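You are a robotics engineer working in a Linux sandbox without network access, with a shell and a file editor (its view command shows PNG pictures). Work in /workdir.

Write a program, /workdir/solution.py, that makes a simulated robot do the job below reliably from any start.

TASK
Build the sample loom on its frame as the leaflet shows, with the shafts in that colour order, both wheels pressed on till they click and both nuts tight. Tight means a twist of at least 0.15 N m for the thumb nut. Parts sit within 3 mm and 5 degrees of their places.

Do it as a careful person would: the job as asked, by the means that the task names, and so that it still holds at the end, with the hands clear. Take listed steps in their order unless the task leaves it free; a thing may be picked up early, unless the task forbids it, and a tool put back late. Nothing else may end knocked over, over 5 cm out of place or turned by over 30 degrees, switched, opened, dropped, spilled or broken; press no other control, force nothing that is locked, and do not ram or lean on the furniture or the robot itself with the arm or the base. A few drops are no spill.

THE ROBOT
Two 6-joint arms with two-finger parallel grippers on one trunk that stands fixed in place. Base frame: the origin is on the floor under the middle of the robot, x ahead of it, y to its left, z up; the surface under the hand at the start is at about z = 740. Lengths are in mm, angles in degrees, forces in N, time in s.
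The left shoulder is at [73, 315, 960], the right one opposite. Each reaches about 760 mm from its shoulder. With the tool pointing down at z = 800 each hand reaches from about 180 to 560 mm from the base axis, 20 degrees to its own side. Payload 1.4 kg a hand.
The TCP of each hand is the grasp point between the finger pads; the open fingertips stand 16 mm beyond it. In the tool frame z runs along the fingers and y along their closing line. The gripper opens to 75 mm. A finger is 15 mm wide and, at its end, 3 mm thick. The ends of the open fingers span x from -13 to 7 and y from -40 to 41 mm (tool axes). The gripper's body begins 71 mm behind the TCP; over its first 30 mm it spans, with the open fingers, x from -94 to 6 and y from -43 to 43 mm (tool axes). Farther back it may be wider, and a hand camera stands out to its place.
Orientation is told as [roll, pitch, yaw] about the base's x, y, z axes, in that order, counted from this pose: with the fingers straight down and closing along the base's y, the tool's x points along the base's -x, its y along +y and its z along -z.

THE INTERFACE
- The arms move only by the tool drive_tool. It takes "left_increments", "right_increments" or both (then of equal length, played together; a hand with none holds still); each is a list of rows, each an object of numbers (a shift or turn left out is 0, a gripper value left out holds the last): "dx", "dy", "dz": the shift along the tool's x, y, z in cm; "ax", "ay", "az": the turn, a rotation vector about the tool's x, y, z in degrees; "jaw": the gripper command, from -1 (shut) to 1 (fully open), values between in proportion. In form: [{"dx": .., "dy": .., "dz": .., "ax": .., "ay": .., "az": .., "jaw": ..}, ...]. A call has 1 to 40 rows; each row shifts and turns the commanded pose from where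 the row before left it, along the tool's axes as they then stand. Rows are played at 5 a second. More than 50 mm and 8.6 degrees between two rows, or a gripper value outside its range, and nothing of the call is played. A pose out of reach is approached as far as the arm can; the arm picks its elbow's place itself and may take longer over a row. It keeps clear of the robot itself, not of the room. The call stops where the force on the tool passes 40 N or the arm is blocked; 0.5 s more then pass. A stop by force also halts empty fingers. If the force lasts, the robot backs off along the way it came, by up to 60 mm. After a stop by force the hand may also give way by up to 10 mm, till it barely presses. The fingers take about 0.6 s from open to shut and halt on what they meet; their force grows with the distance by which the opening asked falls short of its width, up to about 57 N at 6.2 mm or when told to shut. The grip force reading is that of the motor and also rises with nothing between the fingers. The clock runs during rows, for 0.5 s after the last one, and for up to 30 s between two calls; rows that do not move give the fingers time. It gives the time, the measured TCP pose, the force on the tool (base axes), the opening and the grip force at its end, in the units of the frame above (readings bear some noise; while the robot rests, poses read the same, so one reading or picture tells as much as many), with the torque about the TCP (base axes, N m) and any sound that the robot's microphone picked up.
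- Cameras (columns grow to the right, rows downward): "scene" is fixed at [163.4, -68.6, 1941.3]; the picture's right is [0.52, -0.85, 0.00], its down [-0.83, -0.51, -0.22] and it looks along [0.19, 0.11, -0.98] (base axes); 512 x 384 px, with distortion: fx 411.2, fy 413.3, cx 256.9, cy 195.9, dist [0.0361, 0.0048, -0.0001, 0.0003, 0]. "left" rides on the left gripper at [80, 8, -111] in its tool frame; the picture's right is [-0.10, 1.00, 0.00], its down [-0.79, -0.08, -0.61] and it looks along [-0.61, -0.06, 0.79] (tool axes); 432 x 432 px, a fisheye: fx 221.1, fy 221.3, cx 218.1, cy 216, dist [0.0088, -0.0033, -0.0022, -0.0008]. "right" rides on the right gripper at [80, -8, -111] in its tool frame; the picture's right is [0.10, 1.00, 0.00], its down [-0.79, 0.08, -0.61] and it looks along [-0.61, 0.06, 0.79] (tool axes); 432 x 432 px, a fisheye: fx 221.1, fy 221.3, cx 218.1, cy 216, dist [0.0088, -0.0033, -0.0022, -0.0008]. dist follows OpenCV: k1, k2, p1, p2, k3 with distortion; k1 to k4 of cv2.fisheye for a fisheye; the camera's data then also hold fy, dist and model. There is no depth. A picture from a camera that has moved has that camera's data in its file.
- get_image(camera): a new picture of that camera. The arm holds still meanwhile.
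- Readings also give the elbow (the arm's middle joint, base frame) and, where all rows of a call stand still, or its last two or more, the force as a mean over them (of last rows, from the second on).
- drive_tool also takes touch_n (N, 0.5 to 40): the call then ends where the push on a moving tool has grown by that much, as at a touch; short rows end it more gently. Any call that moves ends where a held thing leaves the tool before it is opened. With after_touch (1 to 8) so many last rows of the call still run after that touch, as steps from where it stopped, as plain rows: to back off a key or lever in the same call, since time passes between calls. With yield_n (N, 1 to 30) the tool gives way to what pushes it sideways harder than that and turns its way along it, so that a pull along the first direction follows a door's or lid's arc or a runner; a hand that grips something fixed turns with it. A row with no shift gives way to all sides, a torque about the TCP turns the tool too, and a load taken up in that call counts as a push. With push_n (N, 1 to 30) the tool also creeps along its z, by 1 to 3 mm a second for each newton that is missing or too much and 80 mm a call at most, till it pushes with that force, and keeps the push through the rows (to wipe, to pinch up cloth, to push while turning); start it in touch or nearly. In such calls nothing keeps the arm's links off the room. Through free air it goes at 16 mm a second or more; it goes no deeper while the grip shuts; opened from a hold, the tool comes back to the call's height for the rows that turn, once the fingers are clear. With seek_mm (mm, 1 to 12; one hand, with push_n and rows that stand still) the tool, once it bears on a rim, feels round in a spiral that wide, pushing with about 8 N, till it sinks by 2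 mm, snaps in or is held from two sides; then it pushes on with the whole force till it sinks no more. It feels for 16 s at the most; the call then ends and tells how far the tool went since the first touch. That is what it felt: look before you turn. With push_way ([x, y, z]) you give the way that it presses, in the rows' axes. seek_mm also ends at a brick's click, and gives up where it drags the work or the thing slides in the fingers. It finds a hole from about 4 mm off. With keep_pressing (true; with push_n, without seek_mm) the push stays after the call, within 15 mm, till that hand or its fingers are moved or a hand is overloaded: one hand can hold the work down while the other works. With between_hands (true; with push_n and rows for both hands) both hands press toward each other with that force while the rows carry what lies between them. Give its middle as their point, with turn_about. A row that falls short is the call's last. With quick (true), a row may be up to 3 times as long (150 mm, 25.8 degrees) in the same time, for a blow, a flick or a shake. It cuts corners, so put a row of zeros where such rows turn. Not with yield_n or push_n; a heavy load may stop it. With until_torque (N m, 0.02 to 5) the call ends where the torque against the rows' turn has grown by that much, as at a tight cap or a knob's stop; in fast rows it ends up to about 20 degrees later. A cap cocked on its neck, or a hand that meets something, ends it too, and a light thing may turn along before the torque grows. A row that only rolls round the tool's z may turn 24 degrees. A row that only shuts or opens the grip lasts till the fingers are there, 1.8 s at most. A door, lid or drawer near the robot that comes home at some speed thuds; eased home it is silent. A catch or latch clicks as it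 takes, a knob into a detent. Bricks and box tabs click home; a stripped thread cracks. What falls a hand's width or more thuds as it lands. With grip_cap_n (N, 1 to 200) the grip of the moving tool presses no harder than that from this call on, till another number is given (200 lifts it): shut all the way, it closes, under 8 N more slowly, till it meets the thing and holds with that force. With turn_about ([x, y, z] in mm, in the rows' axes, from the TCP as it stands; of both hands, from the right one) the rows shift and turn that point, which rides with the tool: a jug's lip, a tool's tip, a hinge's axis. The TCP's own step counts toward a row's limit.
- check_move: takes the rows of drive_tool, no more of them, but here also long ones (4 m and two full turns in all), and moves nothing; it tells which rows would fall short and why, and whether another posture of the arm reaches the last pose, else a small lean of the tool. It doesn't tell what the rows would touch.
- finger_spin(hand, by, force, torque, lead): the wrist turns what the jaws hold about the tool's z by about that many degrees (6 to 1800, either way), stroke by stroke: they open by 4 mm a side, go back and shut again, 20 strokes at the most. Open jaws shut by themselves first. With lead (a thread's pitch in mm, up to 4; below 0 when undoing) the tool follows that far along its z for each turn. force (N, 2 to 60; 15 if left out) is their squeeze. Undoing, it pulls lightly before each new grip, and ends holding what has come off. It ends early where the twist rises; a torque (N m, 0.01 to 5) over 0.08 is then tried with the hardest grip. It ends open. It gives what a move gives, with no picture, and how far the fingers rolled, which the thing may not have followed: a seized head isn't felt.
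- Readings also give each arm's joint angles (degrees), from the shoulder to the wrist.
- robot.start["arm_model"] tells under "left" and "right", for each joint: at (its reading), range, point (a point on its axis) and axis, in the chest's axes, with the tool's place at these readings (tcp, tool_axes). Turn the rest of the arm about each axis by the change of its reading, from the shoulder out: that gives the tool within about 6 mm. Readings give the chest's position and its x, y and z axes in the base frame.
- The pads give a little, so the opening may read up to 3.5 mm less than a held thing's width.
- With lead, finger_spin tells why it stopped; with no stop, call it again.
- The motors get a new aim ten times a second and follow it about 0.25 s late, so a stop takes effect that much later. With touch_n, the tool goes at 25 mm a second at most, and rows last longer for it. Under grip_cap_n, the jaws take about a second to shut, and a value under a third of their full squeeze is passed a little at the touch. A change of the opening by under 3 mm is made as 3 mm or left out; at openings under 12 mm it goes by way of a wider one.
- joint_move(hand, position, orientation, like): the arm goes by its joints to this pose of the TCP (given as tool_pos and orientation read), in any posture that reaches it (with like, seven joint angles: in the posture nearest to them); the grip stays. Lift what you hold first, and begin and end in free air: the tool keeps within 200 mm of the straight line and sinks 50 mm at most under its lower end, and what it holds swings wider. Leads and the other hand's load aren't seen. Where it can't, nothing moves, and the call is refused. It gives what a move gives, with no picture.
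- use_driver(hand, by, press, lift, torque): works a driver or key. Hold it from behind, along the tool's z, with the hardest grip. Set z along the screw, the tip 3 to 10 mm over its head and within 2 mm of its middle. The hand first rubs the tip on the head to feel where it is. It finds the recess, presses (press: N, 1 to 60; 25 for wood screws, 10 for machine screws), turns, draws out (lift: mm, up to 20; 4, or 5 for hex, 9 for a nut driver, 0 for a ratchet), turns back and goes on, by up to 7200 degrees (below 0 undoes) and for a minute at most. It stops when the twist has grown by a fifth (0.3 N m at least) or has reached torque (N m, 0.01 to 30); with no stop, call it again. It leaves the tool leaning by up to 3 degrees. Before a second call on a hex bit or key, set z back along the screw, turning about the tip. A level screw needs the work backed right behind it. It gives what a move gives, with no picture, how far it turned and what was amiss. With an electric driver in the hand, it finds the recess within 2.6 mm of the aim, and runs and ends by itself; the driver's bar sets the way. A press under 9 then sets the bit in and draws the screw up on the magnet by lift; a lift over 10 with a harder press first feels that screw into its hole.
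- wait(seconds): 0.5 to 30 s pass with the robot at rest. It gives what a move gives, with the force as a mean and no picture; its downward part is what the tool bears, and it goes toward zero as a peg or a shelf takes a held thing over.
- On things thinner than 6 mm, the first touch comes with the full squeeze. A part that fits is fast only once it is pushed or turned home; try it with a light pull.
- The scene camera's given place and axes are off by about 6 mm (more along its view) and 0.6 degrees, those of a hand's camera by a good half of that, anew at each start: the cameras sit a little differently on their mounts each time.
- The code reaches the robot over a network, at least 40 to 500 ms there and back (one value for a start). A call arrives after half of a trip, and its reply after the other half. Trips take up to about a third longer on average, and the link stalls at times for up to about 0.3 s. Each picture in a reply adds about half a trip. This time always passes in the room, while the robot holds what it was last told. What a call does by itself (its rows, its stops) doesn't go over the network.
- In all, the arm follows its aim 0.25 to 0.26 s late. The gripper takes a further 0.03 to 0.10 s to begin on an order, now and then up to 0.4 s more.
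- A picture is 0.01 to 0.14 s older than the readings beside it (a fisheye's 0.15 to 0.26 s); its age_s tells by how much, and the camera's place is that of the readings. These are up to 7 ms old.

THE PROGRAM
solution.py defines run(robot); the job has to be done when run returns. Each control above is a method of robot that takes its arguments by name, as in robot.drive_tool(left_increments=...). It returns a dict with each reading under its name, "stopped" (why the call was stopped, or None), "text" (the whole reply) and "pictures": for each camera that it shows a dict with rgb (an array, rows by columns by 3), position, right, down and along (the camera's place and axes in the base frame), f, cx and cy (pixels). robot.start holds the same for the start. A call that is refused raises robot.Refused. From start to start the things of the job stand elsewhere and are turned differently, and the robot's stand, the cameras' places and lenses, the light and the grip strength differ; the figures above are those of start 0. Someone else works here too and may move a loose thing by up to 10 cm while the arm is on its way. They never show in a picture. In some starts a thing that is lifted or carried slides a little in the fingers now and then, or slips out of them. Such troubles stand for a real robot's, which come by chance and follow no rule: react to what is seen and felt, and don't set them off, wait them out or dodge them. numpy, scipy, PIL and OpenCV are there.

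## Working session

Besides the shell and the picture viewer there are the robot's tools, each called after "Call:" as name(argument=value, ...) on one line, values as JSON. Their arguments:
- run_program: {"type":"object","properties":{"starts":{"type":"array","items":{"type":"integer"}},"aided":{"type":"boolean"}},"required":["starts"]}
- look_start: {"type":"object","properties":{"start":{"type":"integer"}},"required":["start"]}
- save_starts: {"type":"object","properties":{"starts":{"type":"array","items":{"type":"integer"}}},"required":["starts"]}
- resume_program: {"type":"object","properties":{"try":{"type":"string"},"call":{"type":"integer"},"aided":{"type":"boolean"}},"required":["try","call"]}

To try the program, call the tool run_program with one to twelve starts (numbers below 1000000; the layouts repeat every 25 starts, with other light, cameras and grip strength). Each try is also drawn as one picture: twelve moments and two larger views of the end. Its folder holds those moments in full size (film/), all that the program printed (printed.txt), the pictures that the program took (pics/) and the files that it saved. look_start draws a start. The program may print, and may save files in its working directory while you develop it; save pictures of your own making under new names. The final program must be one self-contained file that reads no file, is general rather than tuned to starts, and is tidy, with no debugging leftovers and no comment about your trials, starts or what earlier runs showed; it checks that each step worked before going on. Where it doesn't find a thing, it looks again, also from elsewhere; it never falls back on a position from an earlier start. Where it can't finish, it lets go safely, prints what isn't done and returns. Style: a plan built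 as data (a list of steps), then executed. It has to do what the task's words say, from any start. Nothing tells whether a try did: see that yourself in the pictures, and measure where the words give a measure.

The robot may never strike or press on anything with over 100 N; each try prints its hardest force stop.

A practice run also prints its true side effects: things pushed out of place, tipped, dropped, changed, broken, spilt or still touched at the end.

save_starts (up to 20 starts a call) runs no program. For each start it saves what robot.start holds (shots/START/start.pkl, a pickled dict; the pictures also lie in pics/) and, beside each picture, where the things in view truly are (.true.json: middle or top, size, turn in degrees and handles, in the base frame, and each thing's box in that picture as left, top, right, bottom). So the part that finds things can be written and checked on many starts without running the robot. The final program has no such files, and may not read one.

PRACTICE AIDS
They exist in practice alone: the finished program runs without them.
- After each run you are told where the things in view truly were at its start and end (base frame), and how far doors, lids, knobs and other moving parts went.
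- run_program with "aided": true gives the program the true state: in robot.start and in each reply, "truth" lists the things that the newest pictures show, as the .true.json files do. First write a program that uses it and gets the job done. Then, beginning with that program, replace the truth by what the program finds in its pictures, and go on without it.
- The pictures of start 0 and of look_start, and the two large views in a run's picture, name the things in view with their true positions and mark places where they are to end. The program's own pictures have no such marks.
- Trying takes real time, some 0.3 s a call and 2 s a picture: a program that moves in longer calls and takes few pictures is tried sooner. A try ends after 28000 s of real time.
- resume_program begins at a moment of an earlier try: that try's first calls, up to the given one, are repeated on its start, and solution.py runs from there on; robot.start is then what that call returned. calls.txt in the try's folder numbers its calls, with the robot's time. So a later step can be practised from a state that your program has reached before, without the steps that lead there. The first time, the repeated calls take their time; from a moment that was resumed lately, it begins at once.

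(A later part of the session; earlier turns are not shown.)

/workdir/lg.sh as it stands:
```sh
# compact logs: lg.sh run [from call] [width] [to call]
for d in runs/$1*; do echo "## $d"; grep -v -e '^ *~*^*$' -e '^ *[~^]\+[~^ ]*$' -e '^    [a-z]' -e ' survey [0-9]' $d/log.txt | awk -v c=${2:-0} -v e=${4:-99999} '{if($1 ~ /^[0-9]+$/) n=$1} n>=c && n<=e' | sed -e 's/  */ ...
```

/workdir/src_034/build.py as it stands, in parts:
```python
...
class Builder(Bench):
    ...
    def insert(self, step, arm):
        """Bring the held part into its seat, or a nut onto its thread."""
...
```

Call:
run_program(starts=[52,61,64,71,67,58,73,60,56,66])

```text
start 52: the program ran to its end; ended at 3150 s after 1590 calls; force stops 0; side effects: none; picture: runs/034_start52/film.png
truly, at the start (base frame, mm): heddle shaft middle [375.0, 220.0, 846.0], turned -92.0 degrees; heddle shaft middle [417.0, 218.0, 846.0], turned -92.0 degrees; heddle shaft middle [459.0, 216.0, 846.0], turned -92.0 degrees; heddle shaft middle [501.0, 214.0, 846.0], turned -92.0 degrees; reed middle [333.0, 222.0, 798.0], turned -92.0 degrees; castle post middle [582.0, 299.0, 848.0], turned -92.0 degrees; beater arm middle [580.0, 244.0, 818.0], turned -92.0 degrees; castle post middle [575.0, 134.0, 848.0], turned 88.0 degrees; beater arm middle [578.0, 189.0, 818.0], turned 88.0 degrees; apron roller middle [341.0, -437.0, 767.0], turned 180.0 degrees; cross beam middle [456.0, -430.0, 757.0], turned -90.0 degrees; apron roller middle [401.0, -437.0, 767.0], turned 180.0 degrees; cross beam middle [508.0, -430.0, 757.0], turned -90.0 degrees; beater cap middle [561.0, -430.0, 765.0], turned -90.0 degrees; castle top middle [634.0, -430.0, 764.0], turned -90.0 degrees; ratchet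 wheel middle [348.0, 81.0, 772.0], turned -2.0 degrees
truly, at the end (base frame, mm): heddle shaft middle [472.0, -101.0, 909.0], turned -90.0 degrees; heddle shaft middle [490.0, -100.0, 909.0], turned -90.0 degrees; heddle shaft middle [508.0, -101.0, 909.0], turned -90.0 degrees; heddle shaft middle [526.0, -100.0, 909.0], turned -90.0 degrees; reed middle [412.0, -100.0, 861.0], turned -90.0 degrees; castle post middle [500.0, 13.0, 887.0], turned -91.0 degrees; beater arm middle [412.0, 13.0, 857.0], turned -90.0 degrees; castle post middle [500.0, -213.0, 887.0], turned 90.0 degrees; beater arm middle [412.0, -213.0, 857.0], turned 90.0 degrees; apron roller middle [369.0, -109.0, 798.0], turned 0.0 degrees; cross beam middle [332.0, -100.0, 849.0], turned 90.0 degrees; apron roller middle [589.0, -107.0, 798.0], turned 0.0 degrees; cross beam middle [630.0, -100.0, 849.0], turned 90.0 degrees; beater cap middle [412.0, -100.0, 927.0], turned -90.0 degrees; castle top middle [500.0, -100.0, 966.0], turned -90.0 degrees; ratchet wheel middle [369.0, -237.0, 798.0], turned 0.0 degrees
UNDONE {}

start 61: the program ran to its end; ended at 847 s after 325 calls; force stops 0; side effects: none; picture: runs/034_start61/film.png
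truly, at the start (base frame, mm): heddle shaft middle [384.0, 174.0, 846.0], turned -91.0 degrees; heddle shaft middle [426.0, 174.0, 846.0], turned -91.0 degrees; heddle shaft middle [468.0, 173.0, 846.0], turned -91.0 degrees; heddle shaft middle [510.0, 173.0, 846.0], turned -91.0 degrees; reed middle [342.0, 174.0, 798.0], turned -91.0 degrees; castle post middle [589.0, 260.0, 848.0], turned -91.0 degrees; beater arm middle [588.0, 205.0, 818.0], turned -91.0 degrees; castle post middle [587.0, 95.0, 848.0], turned 89.0 degrees; beater arm middle [588.0, 150.0, 818.0], turned 89.0 degrees; apron roller middle [341.0, -486.0, 767.0], turned -180.0 degrees; cross beam middle [456.0, -480.0, 757.0], turned -90.0 degrees; apron roller middle [401.0, -486.0, 767.0], turned -180.0 degrees; cross beam middle [508.0, -480.0, 757.0], turned -90.0 degrees; beater cap middle [561.0, -480.0, 765.0], turned -90.0 degrees; castle top middle [634.0, -480.0, 764.0], turned -90.0 degrees; ratchet wheel middle [362.0, 34.0, 772.0], turned -1.0 degrees
truly, at the end (base frame, mm): heddle shaft middle [384.0, 174.0, 846.0], turned -91.0 degrees; heddle shaft middle [426.0, 174.0, 846.0], turned -91.0 degrees; heddle shaft middle [468.0, 173.0, 846.0], turned -91.0 degrees; heddle shaft middle [510.0, 173.0, 846.0], turned -91.0 degrees; reed middle [342.0, 174.0, 798.0], turned -91.0 degrees; castle post middle [589.0, 260.0, 848.0], turned -91.0 degrees; beater arm middle [588.0, 205.0, 818.0], turned -91.0 degrees; castle post middle [587.0, 95.0, 848.0], turned 89.0 degrees; beater arm middle [588.0, 150.0, 818.0], turned 89.0 degrees; apron roller middle [371.0, -157.0, 798.0], turned -180.0 degrees; cross beam middle [456.0, -480.0, 757.0], turned -90.0 degrees; apron roller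 middle [590.0, -157.0, 798.0], turned 0.0 degrees; cross beam middle [508.0, -480.0, 757.0], turned -90.0 degrees; beater cap middle [561.0, -480.0, 765.0], turned -90.0 degrees; castle top middle [634.0, -480.0, 764.0], turned -90.0 degrees; thumb nut middle [523.0, 32.0, 756.0], turned -91.0 degrees
UNDONE {'front wheel': 'did not find it', 'back wheel': 'not begun', 'back beam': 'not begun', 'front beam': 'not begun', 'left post': 'not begun', 'right post': 'not begun', 'blue shaft': 'not begun', 'green shaft': 'not begun', 'yellow shaft': 'not begun', 'red shaft': 'not begun', 'castle top': 'not begun', 'right nut': 'not begun', 'left nut': 'not begun', 'left beater arm': 'not begun', 'right beater arm': 'not begun', 'reed': 'not begun', 'beater cap': 'not begun'}

start 64: the program ran to its end; ended at 2996 s after 1420 calls; force stops 0; side effects: none; picture: runs/034_start64/film.png
truly, at the start (base frame, mm): heddle shaft middle [370.0, 273.0, 846.0], turned -92.0 degrees; heddle shaft middle [412.0, 271.0, 846.0], turned -92.0 degrees; heddle shaft middle [453.0, 269.0, 846.0], turned -92.0 degrees; heddle shaft middle [495.0, 268.0, 846.0], turned -92.0 degrees; reed middle [328.0, 274.0, 798.0], turned -92.0 degrees; castle post middle [577.0, 352.0, 848.0], turned -92.0 degrees; beater arm middle [575.0, 297.0, 818.0], turned -92.0 degrees; castle post middle [570.0, 187.0, 848.0], turned 88.0 degrees; beater arm middle [572.0, 242.0, 818.0], turned 88.0 degrees; apron roller middle [341.0, -387.0, 767.0], turned 180.0 degrees; cross beam middle [456.0, -380.0, 757.0], turned -90.0 degrees; apron roller middle [401.0, -387.0, 767.0], turned 180.0 degrees; cross beam middle [508.0, -380.0, 757.0], turned -90.0 degrees; beater cap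 middle [561.0, -380.0, 765.0], turned -90.0 degrees; castle top middle [634.0, -380.0, 764.0], turned -90.0 degrees; ratchet wheel middle [343.0, 134.0, 772.0], turned -2.0 degrees
truly, at the end (base frame, mm): heddle shaft middle [473.0, -50.0, 909.0], turned -90.0 degrees; heddle shaft middle [491.0, -50.0, 909.0], turned -90.0 degrees; heddle shaft middle [509.0, -50.0, 909.0], turned -90.0 degrees; heddle shaft middle [527.0, -50.0, 909.0], turned -90.0 degrees; reed middle [412.0, -51.0, 861.0], turned -90.0 degrees; castle post middle [500.0, 63.0, 888.0], turned -91.0 degrees; beater arm middle [412.0, 63.0, 857.0], turned -90.0 degrees; castle post middle [500.0, -163.0, 888.0], turned 90.0 degrees; beater arm middle [412.0, -163.0, 857.0], turned 90.0 degrees; apron roller middle [369.0, -58.0, 798.0], turned 0.0 degrees; cross beam middle [333.0, -51.0, 849.0], turned -90.0 degrees; apron roller middle [590.0, -57.0, 798.0], turned 0.0 degrees; cross beam middle [631.0, -50.0, 849.0], turned -90.0 degrees; beater cap middle [411.0, -50.0, 927.0], turned 90.0 degrees; castle top middle [500.0, -50.0, 966.0], turned -90.0 degrees; ratchet wheel middle [369.0, -186.0, 798.0], turned 0.0 degrees
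UNDONE {}

start 71: the program ran to its end; ended at 2046 s after 722 calls; force stops 0; side effects: none; picture: runs/034_start71/film.png
truly, at the start (base frame, mm): heddle shaft middle [334.0, 172.0, 846.0], turned -90.0 degrees; heddle shaft middle [376.0, 172.0, 846.0], turned -90.0 degrees; heddle shaft middle [418.0, 172.0, 846.0], turned -90.0 degrees; heddle shaft middle [460.0, 172.0, 846.0], turned -90.0 degrees; reed middle [292.0, 172.0, 798.0], turned -90.0 degrees; castle post middle [538.0, 261.0, 848.0], turned -90.0 degrees; beater arm middle [538.0, 206.0, 818.0], turned -90.0 degrees; castle post middle [538.0, 96.0, 848.0], turned 90.0 degrees; beater arm middle [538.0, 151.0, 818.0], turned 90.0 degrees; apron roller middle [291.0, -487.0, 767.0], turned 180.0 degrees; cross beam middle [406.0, -480.0, 757.0], turned -90.0 degrees; apron roller middle [351.0, -487.0, 767.0], turned 180.0 degrees; cross beam middle [458.0, -480.0, 757.0], turned -90.0 degrees; beater cap middle [511.0, -480.0, 765.0], turned -90.0 degrees; castle top middle [670.0, -460.0, 756.0], turned -5.0 degrees; ratchet wheel middle [314.0, 32.0, 772.0], turned 0.0 degrees
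truly, at the end (base frame, mm): heddle shaft middle [333.0, 174.0, 846.0], turned -89.0 degrees; heddle shaft middle [376.0, 175.0, 846.0], turned -89.0 degrees; heddle shaft middle [417.0, 175.0, 846.0], turned -89.0 degrees; heddle shaft middle [459.0, 175.0, 846.0], turned -89.0 degrees; reed middle [291.0, 173.0, 798.0], turned -89.0 degrees; castle post middle [491.0, -6.0, 887.0], turned -88.0 degrees; beater arm middle [537.0, 210.0, 818.0], turned -89.0 degrees; castle post middle [538.0, 100.0, 848.0], turned 91.0 degrees; beater arm middle [538.0, 154.0, 818.0], turned 91.0 degrees; apron roller middle [366.0, -131.0, 798.0], turned 2.0 degrees; cross beam middle [329.0, -126.0, 849.0], turned 92.0 degrees; apron roller middle [586.0, -123.0, 798.0], turned 2.0 degrees; cross beam middle [626.0, -114.0, 849.0], turned -88.0 degrees; beater cap middle [511.0, -480.0, 765.0], turned -90.0 degrees; castle top middle [670.0, -460.0, 756.0], turned -5.0 degrees; ratchet wheel middle [371.0, -260.0, 798.0], turned 2.0 degrees
UNDONE {'left post': 'something held up the right arm', 'right post': 'not begun', 'blue shaft': 'not begun', 'green shaft': 'not begun', 'yellow shaft': 'not begun', 'red shaft': 'not begun', 'castle top': 'not begun', 'right nut': 'not begun', 'left nut': 'not begun', 'left beater arm': 'not begun', 'right beater arm': 'not begun', 'reed': 'not begun', 'beater cap': 'not begun'}

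start 67: the program ran to its end; ended at 3201 s after 1401 calls; force stops 0; side effects: none; picture: runs/034_start67/film.png
truly, at the start (base frame, mm): heddle shaft middle [404.0, 210.0, 846.0], turned -90.0 degrees; heddle shaft middle [446.0, 210.0, 846.0], turned -90.0 degrees; heddle shaft middle [488.0, 210.0, 846.0], turned -90.0 degrees; heddle shaft middle [530.0, 210.0, 846.0], turned -90.0 degrees; reed middle [362.0, 210.0, 798.0], turned -90.0 degrees; castle post middle [608.0, 298.0, 848.0], turned -90.0 degrees; beater arm middle [608.0, 243.0, 818.0], turned -90.0 degrees; castle post middle [608.0, 133.0, 848.0], turned 90.0 degrees; beater arm middle [608.0, 188.0, 818.0], turned 90.0 degrees; apron roller middle [337.0, -442.0, 767.0], turned 179.0 degrees; cross beam middle [453.0, -437.0, 757.0], turned -91.0 degrees; apron roller middle [397.0, -442.0, 767.0], turned 179.0 degrees; cross beam middle [517.0, -440.0, 757.0], turned -89.0 degrees; beater cap middle [557.0, -438.0, 765.0], turned -91.0 degrees; castle top middle [630.0, -439.0, 764.0], turned -91.0 degrees; ratchet wheel middle [384.0, 70.0, 772.0], turned 0.0 degrees
truly, at the end (base frame, mm): heddle shaft middle [473.0, -101.0, 909.0], turned -90.0 degrees; heddle shaft middle [491.0, -101.0, 909.0], turned -90.0 degrees; heddle shaft middle [509.0, -101.0, 909.0], turned -90.0 degrees; heddle shaft middle [527.0, -101.0, 909.0], turned -90.0 degrees; reed middle [362.0, 210.0, 798.0], turned -90.0 degrees; castle post middle [500.0, 13.0, 888.0], turned -90.0 degrees; beater arm middle [608.0, 243.0, 818.0], turned -90.0 degrees; castle post middle [500.0, -213.0, 888.0], turned 90.0 degrees; apron roller middle [369.0, -107.0, 798.0], turned 0.0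 degrees; cross beam middle [333.0, -101.0, 849.0], turned 90.0 degrees; apron roller middle [590.0, -107.0, 798.0], turned 0.0 degrees; cross beam middle [631.0, -100.0, 849.0], turned 90.0 degrees; beater cap middle [557.0, -438.0, 765.0], turned -91.0 degrees; castle top middle [500.0, -100.0, 966.0], turned -90.0 degrees; ratchet wheel middle [370.0, -236.0, 798.0], turned 0.0 degrees; thumb nut middle [500.0, -212.0, 980.0], turned -157.0 degrees
UNDONE {'left nut': 'not begun', 'left beater arm': 'not begun', 'right beater arm': 'not begun', 'reed': 'not begun', 'beater cap': 'not begun'}

start 58: the program ran to its end; ended at 2952 s after 1463 calls; force stops 0; side effects: none; picture: runs/034_start58/film.png
truly, at the start (base frame, mm): heddle shaft middle [323.0, 268.0, 846.0], turned -89.0 degrees; heddle shaft middle [365.0, 268.0, 846.0], turned -89.0 degrees; heddle shaft middle [407.0, 269.0, 846.0], turned -89.0 degrees; heddle shaft middle [449.0, 269.0, 846.0], turned -89.0 degrees; reed middle [281.0, 267.0, 798.0], turned -89.0 degrees; castle post middle [525.0, 358.0, 848.0], turned -89.0 degrees; beater arm middle [526.0, 303.0, 818.0], turned -89.0 degrees; castle post middle [528.0, 193.0, 848.0], turned 91.0 degrees; beater arm middle [527.0, 248.0, 818.0], turned 91.0 degrees; apron roller middle [291.0, -386.0, 767.0], turned -180.0 degrees; cross beam middle [406.0, -380.0, 757.0], turned -90.0 degrees; apron roller middle [351.0, -386.0, 767.0], turned -180.0 degrees; cross beam middle [458.0, -380.0, 757.0], turned -90.0 degrees; beater cap middle [511.0, -380.0, 765.0], turned -90.0 degrees; castle top middle [584.0, -380.0, 764.0], turned -90.0 degrees; ratchet wheel middle [304.0, 127.0, 772.0], turned 1.0 degrees
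truly, at the end (base frame, mm): heddle shaft middle [423.0, -51.0, 909.0], turned -90.0 degrees; heddle shaft middle [441.0, -51.0, 909.0], turned -90.0 degrees; heddle shaft middle [459.0, -50.0, 909.0], turned -90.0 degrees; heddle shaft middle [477.0, -50.0, 909.0], turned -90.0 degrees; reed middle [362.0, -50.0, 861.0], turned -90.0 degrees; castle post middle [450.0, 63.0, 887.0], turned -91.0 degrees; beater arm middle [362.0, 63.0, 857.0], turned -90.0 degrees; castle post middle [450.0, -163.0, 887.0], turned 90.0 degrees; beater arm middle [362.0, -163.0, 857.0], turned 90.0 degrees; apron roller middle [320.0, -57.0, 798.0], turned 0.0 degrees; cross beam middle [283.0, -51.0, 849.0], turned -90.0 degrees; apron roller middle [540.0, -57.0, 798.0], turned 0.0 degrees; cross beam middle [581.0, -50.0, 849.0], turned 90.0 degrees; beater cap middle [362.0, -50.0, 927.0], turned -90.0 degrees; castle top middle [450.0, -51.0, 966.0], turned -90.0 degrees; ratchet wheel middle [320.0, -186.0, 798.0], turned 0.0 degrees
UNDONE {}

start 73: the program ran to its end; ended at 1041 s after 464 calls; force stops 0; side effects: none; picture: runs/034_start73/film.png
truly, at the start (base frame, mm): heddle shaft middle [381.0, 220.0, 846.0], turned -90.0 degrees; heddle shaft middle [423.0, 219.0, 846.0], turned -90.0 degrees; heddle shaft middle [465.0, 219.0, 846.0], turned -90.0 degrees; heddle shaft middle [507.0, 219.0, 846.0], turned -90.0 degrees; reed middle [339.0, 220.0, 798.0], turned -90.0 degrees; castle post middle [586.0, 307.0, 848.0], turned -90.0 degrees; beater arm middle [585.0, 252.0, 818.0], turned -90.0 degrees; castle post middle [585.0, 142.0, 848.0], turned 90.0 degrees; beater arm middle [585.0, 197.0, 818.0], turned 90.0 degrees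; apron roller middle [341.0, -437.0, 767.0], turned 180.0 degrees; cross beam middle [456.0, -430.0, 757.0], turned -90.0 degrees; apron roller middle [401.0, -437.0, 767.0], turned 180.0 degrees; cross beam middle [508.0, -430.0, 757.0], turned -90.0 degrees; beater cap middle [561.0, -430.0, 765.0], turned -90.0 degrees; castle top middle [634.0, -430.0, 764.0], turned -90.0 degrees; ratchet wheel middle [360.0, 80.0, 772.0], turned 0.0 degrees
truly, at the end (base frame, mm): heddle shaft middle [381.0, 220.0, 846.0], turned -90.0 degrees; heddle shaft middle [423.0, 221.0, 846.0], turned -90.0 degrees; heddle shaft middle [465.0, 219.0, 846.0], turned -90.0 degrees; heddle shaft middle [507.0, 219.0, 846.0], turned -90.0 degrees; reed middle [339.0, 220.0, 798.0], turned -90.0 degrees; castle post middle [586.0, 307.0, 848.0], turned -90.0 degrees; beater arm middle [585.0, 252.0, 818.0], turned -90.0 degrees; castle post middle [585.0, 142.0, 848.0], turned 90.0 degrees; beater arm middle [585.0, 197.0, 818.0], turned 90.0 degrees; apron roller middle [399.0, -119.0, 798.0], turned -1.0 degrees; cross beam middle [456.0, -430.0, 757.0], turned -90.0 degrees; apron roller middle [619.0, -121.0, 798.0], turned 0.0 degrees; cross beam middle [661.0, -115.0, 849.0], turned 89.0 degrees; beater cap middle [561.0, -430.0, 765.0], turned -90.0 degrees; castle top middle [634.0, -430.0, 764.0], turned -90.0 degrees; ratchet wheel middle [398.0, -248.0, 798.0], turned -1.0 degrees
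UNDONE {'back beam': 'found no way to take hold of it', 'front beam': 'not begun', 'left post': 'not begun', 'right post': 'not begun', 'blue shaft': 'not begun', 'green shaft': 'not begun', 'yellow shaft': 'not begun', 'red shaft': 'not begun', 'castle top': 'not begun', 'right nut': 'not begun', 'left nut': 'not begun', 'left beater arm': 'not begun', 'right beater arm': 'not begun', 'reed': 'not begun', 'beater cap': 'not begun'}

start 60: the program ran to its end; ended at 3165 s after 1452 calls; force stops 0; side effects: none; picture: runs/034_start60/film.png
truly, at the start (base frame, mm): heddle shaft middle [286.0, 327.0, 846.0], turned -90.0 degrees; heddle shaft middle [328.0, 327.0, 846.0], turned -90.0 degrees; heddle shaft middle [370.0, 327.0, 846.0], turned -90.0 degrees; heddle shaft middle [412.0, 327.0, 846.0], turned -90.0 degrees; reed middle [244.0, 327.0, 798.0], turned -90.0 degrees; castle post middle [490.0, 415.0, 848.0], turned -90.0 degrees; beater arm middle [490.0, 360.0, 818.0], turned -90.0 degrees; castle post middle [490.0, 250.0, 848.0], turned 90.0 degrees; beater arm middle [490.0, 305.0, 818.0], turned 90.0 degrees; apron roller middle [241.0, -337.0, 767.0], turned 180.0 degrees; cross beam middle [356.0, -330.0, 757.0], turned -90.0 degrees; apron roller middle [301.0, -337.0, 767.0], turned 180.0 degrees; cross beam middle [408.0, -330.0, 757.0], turned -90.0 degrees; beater cap middle [461.0, -330.0, 765.0], turned -90.0 degrees; castle top middle [534.0, -330.0, 764.0], turned -90.0 degrees; ratchet wheel middle [265.0, 187.0, 772.0], turned 0.0 degrees
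truly, at the end (base frame, mm): heddle shaft middle [373.0, -1.0, 909.0], turned -90.0 degrees; heddle shaft middle [391.0, -1.0, 909.0], turned -90.0 degrees; heddle shaft middle [409.0, -1.0, 909.0], turned -90.0 degrees; heddle shaft middle [427.0, -1.0, 909.0], turned -90.0 degrees; reed middle [312.0, 1.0, 861.0], turned 90.0 degrees; castle post middle [400.0, 113.0, 887.0], turned -90.0 degrees; beater arm middle [312.0, 113.0, 857.0], turned -90.0 degrees; castle post middle [400.0, -113.0, 887.0], turned 90.0 degrees; beater arm middle [312.0, -113.0, 857.0], turned 90.0 degrees; apron roller middle [270.0, -7.0, 798.0], turned 0.0 degrees; cross beam middle [233.0, 0.0, 849.0], turned -90.0 degrees; apron roller middle [490.0, -7.0, 798.0], turned 0.0 degrees; cross beam middle [531.0, 0.0, 849.0], turned -90.0 degrees; beater cap middle [312.0, 1.0, 927.0], turned -90.0 degrees; castle top middle [399.0, -1.0, 966.0], turned -90.0 degrees; ratchet wheel middle [270.0, -136.0, 798.0], turned 180.0 degrees
UNDONE {}

start 56: the program ran to its end; ended at 2624 s after 1380 calls; force stops 0; side effects: none; picture: runs/034_start56/film.png
truly, at the start (base frame, mm): heddle shaft middle [324.0, 279.0, 846.0], turned -90.0 degrees; heddle shaft middle [366.0, 280.0, 846.0], turned -90.0 degrees; heddle shaft middle [408.0, 280.0, 846.0], turned -90.0 degrees; heddle shaft middle [450.0, 280.0, 846.0], turned -90.0 degrees; reed middle [282.0, 279.0, 798.0], turned -90.0 degrees; castle post middle [528.0, 369.0, 848.0], turned -90.0 degrees; beater arm middle [528.0, 314.0, 818.0], turned -90.0 degrees; castle post middle [529.0, 204.0, 848.0], turned 90.0 degrees; beater arm middle [528.0, 259.0, 818.0], turned 90.0 degrees; apron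 roller middle [291.0, -386.0, 767.0], turned -180.0 degrees; cross beam middle [406.0, -380.0, 757.0], turned -90.0 degrees; apron roller middle [351.0, -386.0, 767.0], turned -180.0 degrees; cross beam middle [469.0, -393.0, 757.0], turned 88.0 degrees; beater cap middle [511.0, -380.0, 765.0], turned -90.0 degrees; castle top middle [584.0, -380.0, 764.0], turned -90.0 degrees; ratchet wheel middle [304.0, 139.0, 772.0], turned 0.0 degrees
truly, at the end (base frame, mm): heddle shaft middle [423.0, -50.0, 909.0], turned -90.0 degrees; heddle shaft middle [441.0, -50.0, 909.0], turned -90.0 degrees; heddle shaft middle [459.0, -50.0, 909.0], turned -90.0 degrees; heddle shaft middle [477.0, -50.0, 909.0], turned -90.0 degrees; reed middle [362.0, -50.0, 861.0], turned -90.0 degrees; castle post middle [449.0, 63.0, 888.0], turned -90.0 degrees; beater arm middle [362.0, 63.0, 857.0], turned -90.0 degrees; castle post middle [450.0, -163.0, 888.0], turned 90.0 degrees; beater arm middle [362.0, -163.0, 857.0], turned 91.0 degrees; apron roller middle [319.0, -57.0, 798.0], turned 0.0 degrees; cross beam middle [283.0, -50.0, 849.0], turned 90.0 degrees; apron roller middle [540.0, -57.0, 798.0], turned 0.0 degrees; cross beam middle [581.0, -50.0, 849.0], turned -90.0 degrees; beater cap middle [361.0, -49.0, 927.0], turned -90.0 degrees; castle top middle [450.0, -50.0, 966.0], turned -89.0 degrees; ratchet wheel middle [319.0, -186.0, 798.0], turned 0.0 degrees
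UNDONE {}

start 66: the program ran to its end; ended at 2842 s after 1376 calls; force stops 0; side effects: none; picture: runs/034_start66/film.png
truly, at the start (base frame, mm): heddle shaft middle [324.0, 189.0, 846.0], turned -93.0 degrees; heddle shaft middle [366.0, 187.0, 846.0], turned -93.0 degrees; heddle shaft middle [408.0, 185.0, 846.0], turned -93.0 degrees; heddle shaft middle [450.0, 182.0, 846.0], turned -93.0 degrees; reed middle [282.0, 192.0, 798.0], turned -93.0 degrees; castle post middle [532.0, 266.0, 848.0], turned -93.0 degrees; beater arm middle [529.0, 211.0, 818.0], turned -93.0 degrees; castle post middle [523.0, 101.0, 848.0], turned 87.0 degrees; beater arm middle [526.0, 156.0, 818.0], turned 87.0 degrees; apron roller middle [291.0, -486.0, 767.0], turned -180.0 degrees; cross beam middle [406.0, -480.0, 757.0], turned -90.0 degrees; apron roller middle [351.0, -486.0, 767.0], turned -180.0 degrees; cross beam middle [458.0, -480.0, 757.0], turned -90.0 degrees; beater cap middle [511.0, -480.0, 765.0], turned -90.0 degrees; castle top middle [584.0, -480.0, 764.0], turned -90.0 degrees; ratchet wheel middle [296.0, 51.0, 772.0], turned -3.0 degrees
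truly, at the end (base frame, mm): heddle shaft middle [423.0, -151.0, 909.0], turned -90.0 degrees; heddle shaft middle [441.0, -151.0, 909.0], turned -90.0 degrees; heddle shaft middle [459.0, -151.0, 909.0], turned -90.0 degrees; heddle shaft middle [477.0, -151.0, 909.0], turned -90.0 degrees; reed middle [265.0, 196.0, 798.0], turned -95.0 degrees; castle post middle [450.0, -36.0, 888.0], turned -90.0 degrees; beater arm middle [513.0, 208.0, 818.0], turned -95.0 degrees; castle post middle [450.0, -263.0, 888.0], turned 90.0 degrees; beater arm middle [508.0, 153.0, 818.0], turned 85.0 degrees; apron roller middle [320.0, -157.0, 798.0], turned -180.0 degrees; cross beam middle [283.0, -150.0, 849.0], turned 90.0 degrees; apron roller middle [540.0, -157.0, 798.0], turned 0.0 degrees; cross beam middle [602.0, -139.0, 805.0], turned -78.0 degrees; beater cap middle [511.0, -480.0, 765.0], turned -90.0 degrees; castle top middle [450.0, -150.0, 966.0], turned -90.0 degrees; ratchet wheel middle [320.0, -286.0, 798.0], turned 0.0 degrees
UNDONE {'left nut': 'the left hand does not hold it', 'left beater arm': 'not begun', 'right beater arm': 'not begun', 'reed': 'not begun', 'beater cap': 'not begun'}
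```

```bash
cd /workdir; for d in runs/034*; do echo "## $d"; grep "^===\|TROUBLE\|stopped\|amiss\|Traceback\|Error" $d/log.txt | awk '/^===/{ for(i=1;i<=NF;i++) if($i=="t"){t=$(i+1)}; printf "%s %s:%s | ", substr($2,1,1), substr($3,1,4), t; next} {$1=$1; printf "\n   %s\n", $0}' | grep -v '^$' | cut -c1-400; tail -n 2 $d/log.txt | head -n 1 | cut -c1-150; done
```

```text
## runs/034_start52
f roll:99 | b roll:166 | f whee:257 | b whee:511 | b beam:649 | 
   406 793s TROUBLE it does not sit in its place
f beam:884 | l post:972 | r post:1042 | b shaf:1234 | g shaf:1350 | y shaf:1496 | r shaf:1624 | c top:1712 | r nut:1795 | 
   >> stopped drive_tool stopped in row 5 (right hand): the held thing left the tool; the commanded pose is now the measured one
   976 1853s TROUBLE it slipped out of the right hand
l nut:2223 | l beat:2736 | r beat:2806 | r call:2889 | b cap:3010 | r call:3096 | 
   amiss []
e call:3150 | 
=== end call 1590 t 3150 real 6021 cpu 279 joi 61/70/54 dri 922/4583/2795 wai 255/441/301 get 352/587/0
## runs/034_start56
f roll:96 | b roll:169 | f whee:262 | b whee:421 | b beam:557 | 
   305 610s TROUBLE the left arm was stopped: out of reach
f beam:728 | l post:795 | r post:866 | b shaf:1014 | g shaf:1170 | y shaf:1308 | r shaf:1419 | c top:1535 | r nut:1612 | l nut:1927 | l beat:2284 | r beat:2348 | r call:2423 | b cap:2504 | r call:2585 | 
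   amiss []
e call:2624 | 
=== end call 1380 t 2624 real 5197 cpu 253 joi 55/65/46 dri 801/3960/2337 wai 219/371/242 get 305/504/0
## runs/034_start58
f roll:101 | 
   >> stopped drive_tool stopped in row 5 (right hand): the held thing left the tool; the commanded pose is now the measured one
   58 132s TROUBLE it slipped out of the right hand
b roll:233 | f whee:308 | b whee:548 | b beam:703 | f beam:819 | 
   >> stopped drive_tool stopped in row 9 (right hand): the held thing left the tool; the commanded pose is now the measured one
   414 854s TROUBLE it slipped out of the right hand
l post:943 | r post:1029 | b shaf:1172 | g shaf:1350 | y shaf:1500 | r shaf:1621 | c top:1704 | r nut:1782 | l nut:2106 | l beat:2468 | r beat:2535 | r call:2609 | 
   1320 2670s TROUBLE the jaws did not get round it
   1344 2728s TROUBLE the jaws did not get round it
b cap:2825 | r call:2909 | 
   amiss []
e call:2952 | 
=== end call 1463 t 2952 real 5590 cpu 283 joi 59/71/52 dri 842/4184/2616 wai 237/421/283 get 325/554/0
## runs/034_start60
f roll:104 | b roll:190 | f whee:270 | b whee:498 | b beam:652 | f beam:727 | l post:818 | r post:903 | b shaf:985 | g shaf:1138 | y shaf:1280 | r shaf:1427 | c top:1523 | r nut:1609 | l nut:1962 | 
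   1011 2119s TROUBLE it is not on its stud
   1024 2150s TROUBLE it does not sit in its place
   1031 2165s TROUBLE found no way to take hold of it
   1133 2455s TROUBLE it would not go in
l beat:2771 | r beat:2843 | r call:2921 | b cap:3016 | r call:3112 | 
   amiss []
e call:3165 | 
=== end call 1452 t 3165 real 6070 cpu 323 joi 55/75/55 dri 835/4523/2795 wai 236/457/314 get 326/627/0
## runs/034_start61
f roll:105 | b roll:180 | f whee:270 | 
   >> stopped drive_tool stopped in row 10 (right hand): the held thing left the tool; the commanded pose is now the measured one
   148 333s TROUBLE it slipped out of the right hand
   198 464s TROUBLE did not find it
   232 569s TROUBLE did not find it
   274 702s TROUBLE did not find it
   324 835s TROUBLE did not find it
e call:847 | 
=== end call 325 t 847 real 1725 cpu 196 joi 17/28/17 dri 162/1126/744 wai 69/142/86 get 77/177/0
## runs/034_start64
f roll:105 | b roll:189 | f whee:266 | b whee:517 | b beam:653 | f beam:773 | l post:850 | r post:930 | b shaf:1097 | g shaf:1271 | y shaf:1403 | r shaf:1522 | c top:1613 | r nut:1712 | 
   969 2024s TROUBLE it is not on its stud
l nut:2150 | l beat:2554 | r beat:2626 | r call:2710 | b cap:2848 | r call:2940 | 
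   amiss []
e call:2996 | 
=== end call 1420 t 2996 real 5703 cpu 260 joi 56/70/55 dri 818/4286/2639 wai 229/438/302 get 317/597/0
## runs/034_start66
f roll:100 | b roll:168 | f whee:253 | b whee:483 | b beam:619 | 
   323 658s TROUBLE something held up the right arm
f beam:751 | l post:830 | r post:903 | b shaf:991 | g shaf:1101 | y shaf:1248 | r shaf:1366 | c top:1506 | r nut:1596 | 
   829 1622s TROUBLE something held up the right arm
l nut:1975 | 
   1056 2155s TROUBLE it is not on its stud
   1068 2181s TROUBLE it does not sit in its place
   1075 2197s TROUBLE found no way to take hold of it
   1082 2218s TROUBLE found no way to take hold of it
   1119 2310s TROUBLE the right hand does not hold it
   1149 2373s TROUBLE it is not where it was
   1251 2589s TROUBLE it would not go in
   1327 2754s TROUBLE it would not go in
   1349 2791s TROUBLE the left hand does not hold it
e call:2842 | 
=== end call 1376 t 2842 real 5511 cpu 278 joi 48/62/44 dri 761/4083/2485 wai 242/459/314 get 325/588/0
## runs/034_start67
f roll:111 | b roll:196 | f whee:292 | b whee:552 | b beam:727 | 
   318 740s TROUBLE it is not where it was
   >> stopped drive_tool stopped in row 1 (right hand): the held thing left the tool; the commanded pose is now the measured one
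   334 778s TROUBLE it slipped out of the right hand
f beam:928 | l post:1009 | r post:1098 | b shaf:1271 | g shaf:1424 | y shaf:1608 | r shaf:1789 | c top:1904 | r nut:1998 | l nut:2490 | 
   1188 2703s TROUBLE it is not on its stud
   1204 2752s TROUBLE it does not sit in its place
e call:3201 | 
=== end call 1401 t 3201 real 5875 cpu 249 joi 52/74/58 dri 840/4445/2826 wai 214/436/317 get 295/625/0
## runs/034_start71
f roll:127 | b roll:211 | f whee:304 | 
   >> stopped drive_tool stopped in row 1 (right hand): the held thing left the tool; the commanded pose is now the measured one
   167 357s TROUBLE it slipped out of the right hand
b whee:514 | b beam:666 | 
   396 830s TROUBLE it does not sit in its place
f beam:916 | l post:994 | 
   534 1102s TROUBLE it would not go in
   585 1234s TROUBLE it would not go in
   >> stopped drive_tool stopped in row 15 (left hand): the held thing left the tool; the commanded pose is now the measured one
   590 1245s TROUBLE it slipped out of the left hand
   608 1335s TROUBLE something held up the right arm
   611 1346s TROUBLE something held up the left arm
   644 1516s TROUBLE did not find it
   681 1746s TROUBLE did not find it
   714 1978s TROUBLE did not find it
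   720 2041s TROUBLE something held up the right arm
e call:2046 | 
=== end call 722 t 2046 real 3902 cpu 639 joi 32/45/31 dri 385/2537/1849 wai 132/261/166 get 173/366/0
## runs/034_start73
f roll:103 | b roll:176 | f whee:257 | b whee:416 | b beam:568 | 
   358 727s TROUBLE it does not sit in its place
   383 805s TROUBLE the jaws did not get round it
   >> stopped drive_tool stopped in row 19 (left hand): the arm was blocked (forearm on something outside); the commanded pose is now the measured one
   415 890s TROUBLE the left arm was stopped: stopped in row 19 (left hand): the arm was blocked (forearm on something outside); the commanded pose is now the measured one
   424 914s TROUBLE found no way to take hold of it
   428 930s TROUBLE found no way to take hold of it
   431 942s TROUBLE found no way to take hold of it
   >> stopped drive_tool stopped in row 15 (right hand): the arm was blocked (forearm on something outside); the commanded pose is now the measured one
   449 993s TROUBLE the right arm was stopped: stopped in row 15 (right hand): the arm was blocked (forearm on something outside); the commanded pose is now the measured one
   459 1020s TROUBLE found no way to take hold of it
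e call:1040 | 
=== end call 464 t 1040 real 1999 cpu 162 joi 19/30/18 dri 254/1343/922 wai 81/170/101 get 109/237/0
```

View /workdir/runs/034_start52/film.png

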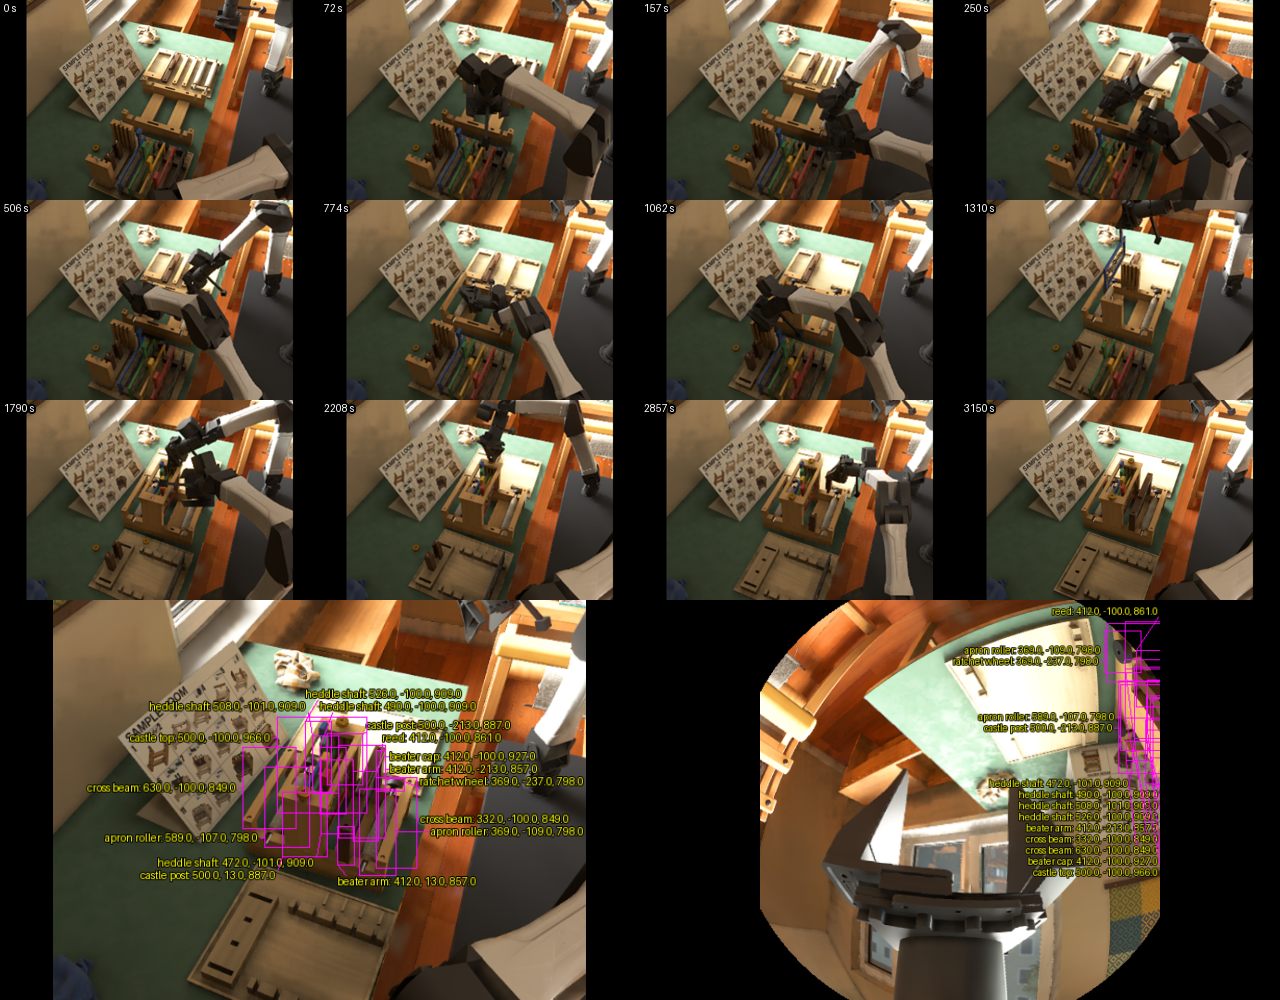

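```bash
cd /workdir && cat sh2.py | head -30; sh lg.sh 034_start60 960 150 1135 | grep -v "stroke\|>> jump" | head -90
```

```text
import sys,cv2,numpy as np
run=sys.argv[1];ims=[cv2.imread(f'runs/{run}/o/{int(c):04d}.jpg') for c in sys.argv[2].split(',')]
s=float(sys.argv[3]) if len(sys.argv)>3 else 0.6
cols=int(sys.argv[4]) if len(sys.argv)>4 else 2
tiles=[]
for c,im in zip(sys.argv[2].split(','),ims):
    for k in range(im.shape[1]//864):
        t=cv2.resize(im[:,k*864:(k+1)*864],None,fx=s,fy=s,interpolation=cv2.INTER_AREA);cv2.putText(t,f'{c}.{k}',(4,16),0,0.55,(0,255,255),2);tiles.append(t)
while len(tiles)%cols: tiles.append(tiles[0]*0)
cv2.imwrite('v/a.png',np.vstack([np.hstack(tiles[i:i+cols]) for i in range(0,len(tiles),cols)]))
## runs/034_start60
 960 2012s closing [-2.1 -0.2 -2.3 0 -0.3 0.1] [0 -0 -0.3 0.5 0.1 0 ]
 963 2022s closing [-1.4 -0.3 -1.6 -0.2 -0.5 0 ] [0 0.1 -0.4 0.5 0.1 -0.1]
 967 2028s look nut 1 share 0.78 seen 26 WIDE
 967 2028s chain left c=0.0 p=[-11 -0 16] z=[0.8 0 -0.6] y=[0 1 0] |
 974 2038s look nut 1 share 0.65 seen 28 WIDE
 980 2052s look nut 2 share 0.46 seen 54 WIDE
 980 2052s at [[1.3 -0.6]] [18.5]
 984 2058s look nut 2 share 0.48 seen 48 WIDE
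 984 2058s at [[1.7 -1.3]] [20.5]
 988 2064s look nut 2 share 0.41 seen 51 WIDE
 990 2066s in hand? 0.64 [1.9 -0 -0.6 0.3 3.1 -0.2]
 990 2066s at [[1.5 -1.1]] [17.4]
 991 2072s entered [[3.3 -2.7 0 ]] [11.4]
 992 2078s worked 2.00 [[0.2 -1.4 0 ]] [11.2]
 995 2085s entered [[-0.9 0.6 0 ]] [6.8]
 996 2090s worked 3.00 [[-1.5 0.4 0 ]] [6]
 999 2092s look nut 2 share 0.51 seen 59 WIDE
 999 2092s at [[1.2 0.2]] [6.5]
 >> drive_tool heard: thud
1004 2107s sweep left 144 [0.3 0.2 -0.9]
1011 2119s look nut 1 share 0.12 seen 59 WIDE
1011 2119s nut at [[-1.8 -0.9 0 ]] [6.5]
1011 2119s TROUBLE it is not on its stud
1015 2127s look nut 1 share 0.08 seen 56 WIDE
1015 2127s seated? [[-1.8 -0.9 0 ]] [6.5] 56.07 0.08
1019 2136s look nut 1 share 0.20 seen 46 WIDE
1019 2136s seated? [[-1.8 -0.9 0 ]] [6.5] 46.95 0.20
1024 2150s look nut 1 share 0.13 seen 53 WIDE
1024 2150s seated? [[-1.8 -0.9 0 ]] [6.5] 53.23 0.13
1024 2150s TROUBLE it does not sit in its place
1028 2159s found nut 0.55 [391.6 212.5 736.2] [0.8 1.3 -0 ]
1031 2165s look nut 1 share 0.68 seen 23 WIDE
1031 2165s TROUBLE found no way to take hold of it
1034 2178s look nut 1 share 0.72 seen 30 WIDE
1034 2178s chain left c=11.7 p=[0 4 23] z=[-0 -0.2 -1 ] y=[1 -0 0] |
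1040 2196s look nut 1 share 0.52 seen 25 WIDE
1043 2201s look nut 1 share 0.47 seen 20 WIDE
1045 2210s closing [-0.1 -0.4 1 0.1 0.1 0 ] [0.1 0.1 -0.2 0.2 -0 0 ]
1049 2216s look nut 1 share 0.41 seen 27 WIDE
1051 2218s in hand? 0.71 [-0.4 7.3 -1.4 53.2 0.5 0.3]
1051 2218s chain
1063 2277s look nut 1 share 0.07 seen 33 WIDE
1066 2286s found nut 0.82 [439.3 601.8 739.9] [1.8 1.3 -0 ]
1069 2294s look nut 1 share 0.93 seen 49 
1069 2294s chain left c=6.2 p=[-8 -2 20] z=[0.6 0.2 -0.8] y=[-0.3 1 0 ] |
1072 2301s look nut 1 share 0.94 seen 65 
1075 2307s look nut 1 share 0.83 seen 67 
1076 2312s closing [0.6 -0.8 0.2 0.1 0.3 0.3] [0.1 0 -0.3 0.3 0.1 0 ]
1080 2318s look nut 1 share 0.78 seen 36 
1080 2318s chain left c=0.0 p=[-9 -2 19] z=[0.5 0.1 -0.8] y=[-0.3 1 0 ] |
1087 2329s look nut 1 share 0.79 seen 36 
1093 2343s look nut 2 share 0.76 seen 41 
1093 2343s at [[0.8 1.4]] [17]
1097 2349s look nut 2 share 0.74 seen 41 WIDE
1097 2349s at [[0.8 -0.3]] [17.7]
1098 2355s entered [[0.5 0.8 0 ]] [10.8]
1099 2361s worked 2.00 [[-0.9 0.8 0 ]] [10.9]
1102 2367s entered [[-0.3 -0.2 0 ]] [11.1]
1103 2373s worked 2.50 [[-0.5 -0.6 0 ]] [11]
1106 2380s entered [[0.2 -0.9 0 ]] [11]
1107 2385s worked 3.00 [[0.1 -0.4 0 ]] [11.1]
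1110 2392s entered [[-0 -0.6 0 ]] [11.3]
1111 2398s worked 3.50 [[-0.6 1 0 ]] [11.2]
1117 2405s look nut 2 share 0.73 seen 43 WIDE
1117 2405s at [[0.1 0.8]] [18.8]
1118 2410s entered [[0.4 0.6 0 ]] [10.8]
1119 2416s worked 2.00 [[-0.4 1.2 0 ]] [10.9]
1122 2422s entered [[0.3 -0.5 0 ]] [11]
1123 2428s worked 2.50 [[-0.8 -0 0 ]] [11.2]
1126 2435s entered [[-0.1 -0.9 0 ]] [10.8]
1127 2440s worked 3.00 [[-1.3 0.6 0 ]] [11.1]
1130 2447s entered [[-0.6 0.2 0 ]] [11.2]
1131 2453s worked 3.50 [[-0.4 0.1 0 ]] [11]
1133 2455s TROUBLE it would not go in
```

```bash
cd /workdir && sh lg.sh 034_start66 1005 150 1070 | grep -v ">> jump" | head -40;  sh lg.sh 034_start67 1140 150 1205 | grep -v ">> jump" | head -40; sh lg.sh 034_start64 950 150 985 | grep -v ">> jump" | head -40
```

```text
## runs/034_start66
1011 2062s look nut 1 share 0.80 seen 70 
1014 2067s look nut 1 share 0.56 seen 67 WIDE
1016 2077s closing [1.2 -0.6 0.4 0.1 0.3 -0.1] [-0 0.2 -0.3 0.2 -0.1 -0 ]
1020 2082s look nut 1 share 0.49 seen 18 WIDE
1020 2082s chain left c=0.0 p=[-6 6 17] z=[0.5 -0.5 -0.6] y=[0.7 0.7 -0 ] |
1026 2092s look nut 1 share 0.60 seen 33 WIDE
1032 2105s look nut 2 share 0.43 seen 52 WIDE
1034 2107s in hand? 0.68 [3 -3.2 0.1 1.5 1.4 -0.2]
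1034 2107s at [[4.5 -0.2]] [17.3]
1038 2112s look nut 2 share 0.51 seen 53 WIDE
1038 2112s at [[-0.7 -0.5]] [18.7]
1039 2117s entered [[0 -1.8 0 ]] [6.5]
1040 2123s worked 3.00 [[-0.5 -1.6 0 ]] [6]
1043 2124s look nut 2 share 0.66 seen 49 WIDE
1043 2124s at [[-8.5 -2.1]] [7.4]
 >> drive_tool heard: thud
1049 2140s sweep right 136 [-0.1 0.5 -0.8]
1056 2155s look nut 1 share 0.16 seen 61 WIDE
1056 2155s nut at [[-6.2 3.6 0 ]] [7.8]
1056 2155s TROUBLE it is not on its stud
1061 2162s look nut 1 share 0.25 seen 50 WIDE
1061 2162s seated? [[-6.2 3.6 0 ]] [7.8] 50.18 0.25
1064 2170s look nut 1 share 0.11 seen 43 WIDE
1064 2170s seated? [[-6.2 3.6 0 ]] [7.8] 43.68 0.11
1068 2181s look nut 1 share 0.21 seen 36 WIDE
1068 2181s seated? [[-6.2 3.6 0 ]] [7.8] 36.36 0.21
1068 2181s TROUBLE it does not sit in its place
## runs/034_start67
1140 2582s entered [[1 -0.8 0 ]] [11.5]
1141 2588s worked 2.50 [[-1.3 0.4 0 ]] [11]
1144 2595s entered [[0.4 0.1 0 ]] [11.4]
1145 2601s worked 3.00 [[-0.4 1.5 0 ]] [10.8]
1148 2608s entered [[1.8 -0.6 0 ]] [11.8]
1149 2614s worked 3.50 [[-0.1 0.7 0 ]] [10.8]
1155 2622s look nut 2 share 0.65 seen 41 WIDE
1155 2622s at [[2.4 0.1]] [17.9]
1159 2628s look nut 2 share 0.61 seen 44 WIDE
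1159 2628s at [[0.7 1.2]] [18.7]
1163 2635s look nut 2 share 0.63 seen 42 WIDE
1163 2635s at [[0.9 -0 ]] [19.5]
1164 2641s entered [[2.6 -2.2 0 ]] [11.5]
1165 2647s worked 2.00 [[-0.2 0.2 0 ]] [10.8]
1168 2654s entered [[2 0.3 0 ]] [11]
1169 2660s worked 2.50 [[0.1 1 0 ]] [10.5]
1172 2667s entered [[-2.1 2 0 ]] [6.5]
1173 2674s worked 3.00 [[-2.5 2.7 0 ]] [5.6]
1176 2675s look nut 2 share 0.78 seen 29 WIDE
1176 2675s at [[-3.4 2.6]] [6.8]
 >> drive_tool heard: thud
1181 2692s sweep left 104 [0.7 0.1 -0.7]
1188 2703s look nut 1 share 0.13 seen 70 WIDE
1188 2703s nut at [[-0.2 3.9 0 ]] [6.9]
1188 2703s TROUBLE it is not on its stud
1193 2719s look nut 1 share 0.19 seen 58 WIDE
1193 2719s seated? [[-0.2 3.9 0 ]] [6.9] 58.78 0.19
1199 2737s look nut 1 share 0.20 seen 47 WIDE
1199 2737s seated? [[-0.2 3.9 0 ]] [6.9] 47.61 0.20
1204 2752s look nut 1 share 0.16 seen 52 WIDE
1204 2752s seated? [[-0.2 3.9 0 ]] [6.9] 52.62 0.16
1204 2752s TROUBLE it does not sit in its place
## runs/034_start64
 950 1969s look nut 1 share 0.44 seen 60 WIDE
 950 1969s nut at [[0.4 -0.4 0 ]] [6.8]
 953 1981s stroke 17 20 0.06 27.00 15.40 [2 9.2 -1.4 8.4 -1.8 -0.9]
 957 1994s stroke 17 20 0.02 26.50 16.20 [2 9.9 -2.1 9.4 -1.9 -0.3]
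 961 2008s stroke 17 20 0.09 26.90 16.10 [2.1 10.8 -5.3 12.9 -2.8 4.5]
 965 2020s stroke 17 20 0.06 27.00 16.30 [1.5 15.6 -11.7 17.1 -2.4 5.6]
 969 2024s look nut 1 share 0.35 seen 61 WIDE
 969 2024s nut at [[0.4 -0.4 0 ]] [6.8]
 969 2024s TROUBLE it is not on its stud
 978 2044s look nut 1 share 0.88 seen 46 
 978 2044s seated? [[-0.3 0.3 0 ]] [2.5] 46.72 0.88
 978 2044s sweep right 136 [0.1 0.7 -0.7]
 982 2058s look nut 1 share 0.67 seen 60 WIDE
 982 2058s nut at [[-0 0.2 0 ]] [0.7]
 985 2065s stroke 4 0 0.01 42.20 0.10 [2.8 -3.1 5.4 -2.9 6 4.5]
```

```bash
cd /workdir && cat t12.py | head -40; cat > z1.py <<'E'
# crop around a part: z1.py run part calls [half] -> v/a.png (raw | with model outline)
import sys; sys.path.insert(0,'/workdir')
from t12 import *
E
ls runs/034_start60/pics | tail -3; sed -n 1,12p t19.py
```

```text
import sys; sys.path.insert(0,'/workdir')
from t8 import *
import glob
exec(open('devrun.py').read())
def load(run,call,b=None):
    b=b or Builder(R);s,hands=pickle.load(open(f'runs/{run}/o/{call:04d}.pkl','rb'));restore(b,s)
    return b,[b.arms[h] for h in hands],[Picture(b.arms[h].lens,functools.partial(hands_mask,arm=b.arms[h])) for h in hands]
def calls(run): return sorted(int(f[-8:-4]) for f in glob.glob(f'runs/{run}/o/*.pkl'))
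def tiles(T,cols,s=0.5,name='v/a.png'):
    T=[cv2.resize(t,None,fx=s,fy=s,interpolation=cv2.INTER_AREA) for t in T]
    while len(T)%cols: T.append(T[0]*0)
    cv2.imwrite(name,np.vstack([np.hstack(T[i:i+cols]) for i in range(0,len(T),cols)]))
977_right.png
996_right.json
996_right.png
from t12 import *
def relook(run,call,name,doubts=(spread(1,1),spread(4,3))):
    b,arms,pics=load(run,call);b.snap=lambda *a:pics;b.find_moved=lambda *a:None;part=b.parts[name]
    if part not in b.scene: b.scene.append(part)
    p0=part.place;f=b.look(arms,part,list(doubts));print(run,call,name,'seen %.0f share %.2f'%f[:2],offset(p0,part.place)/spread(1,1));return b,pics
if __name__=='__main__':
    T=[]
    for a in eval(sys.argv[1]):
        b,p=relook('033_start%d'%a[0],*a[1:]);T.append(overlay(p[0]))
    tiles(T,3,0.5)
```

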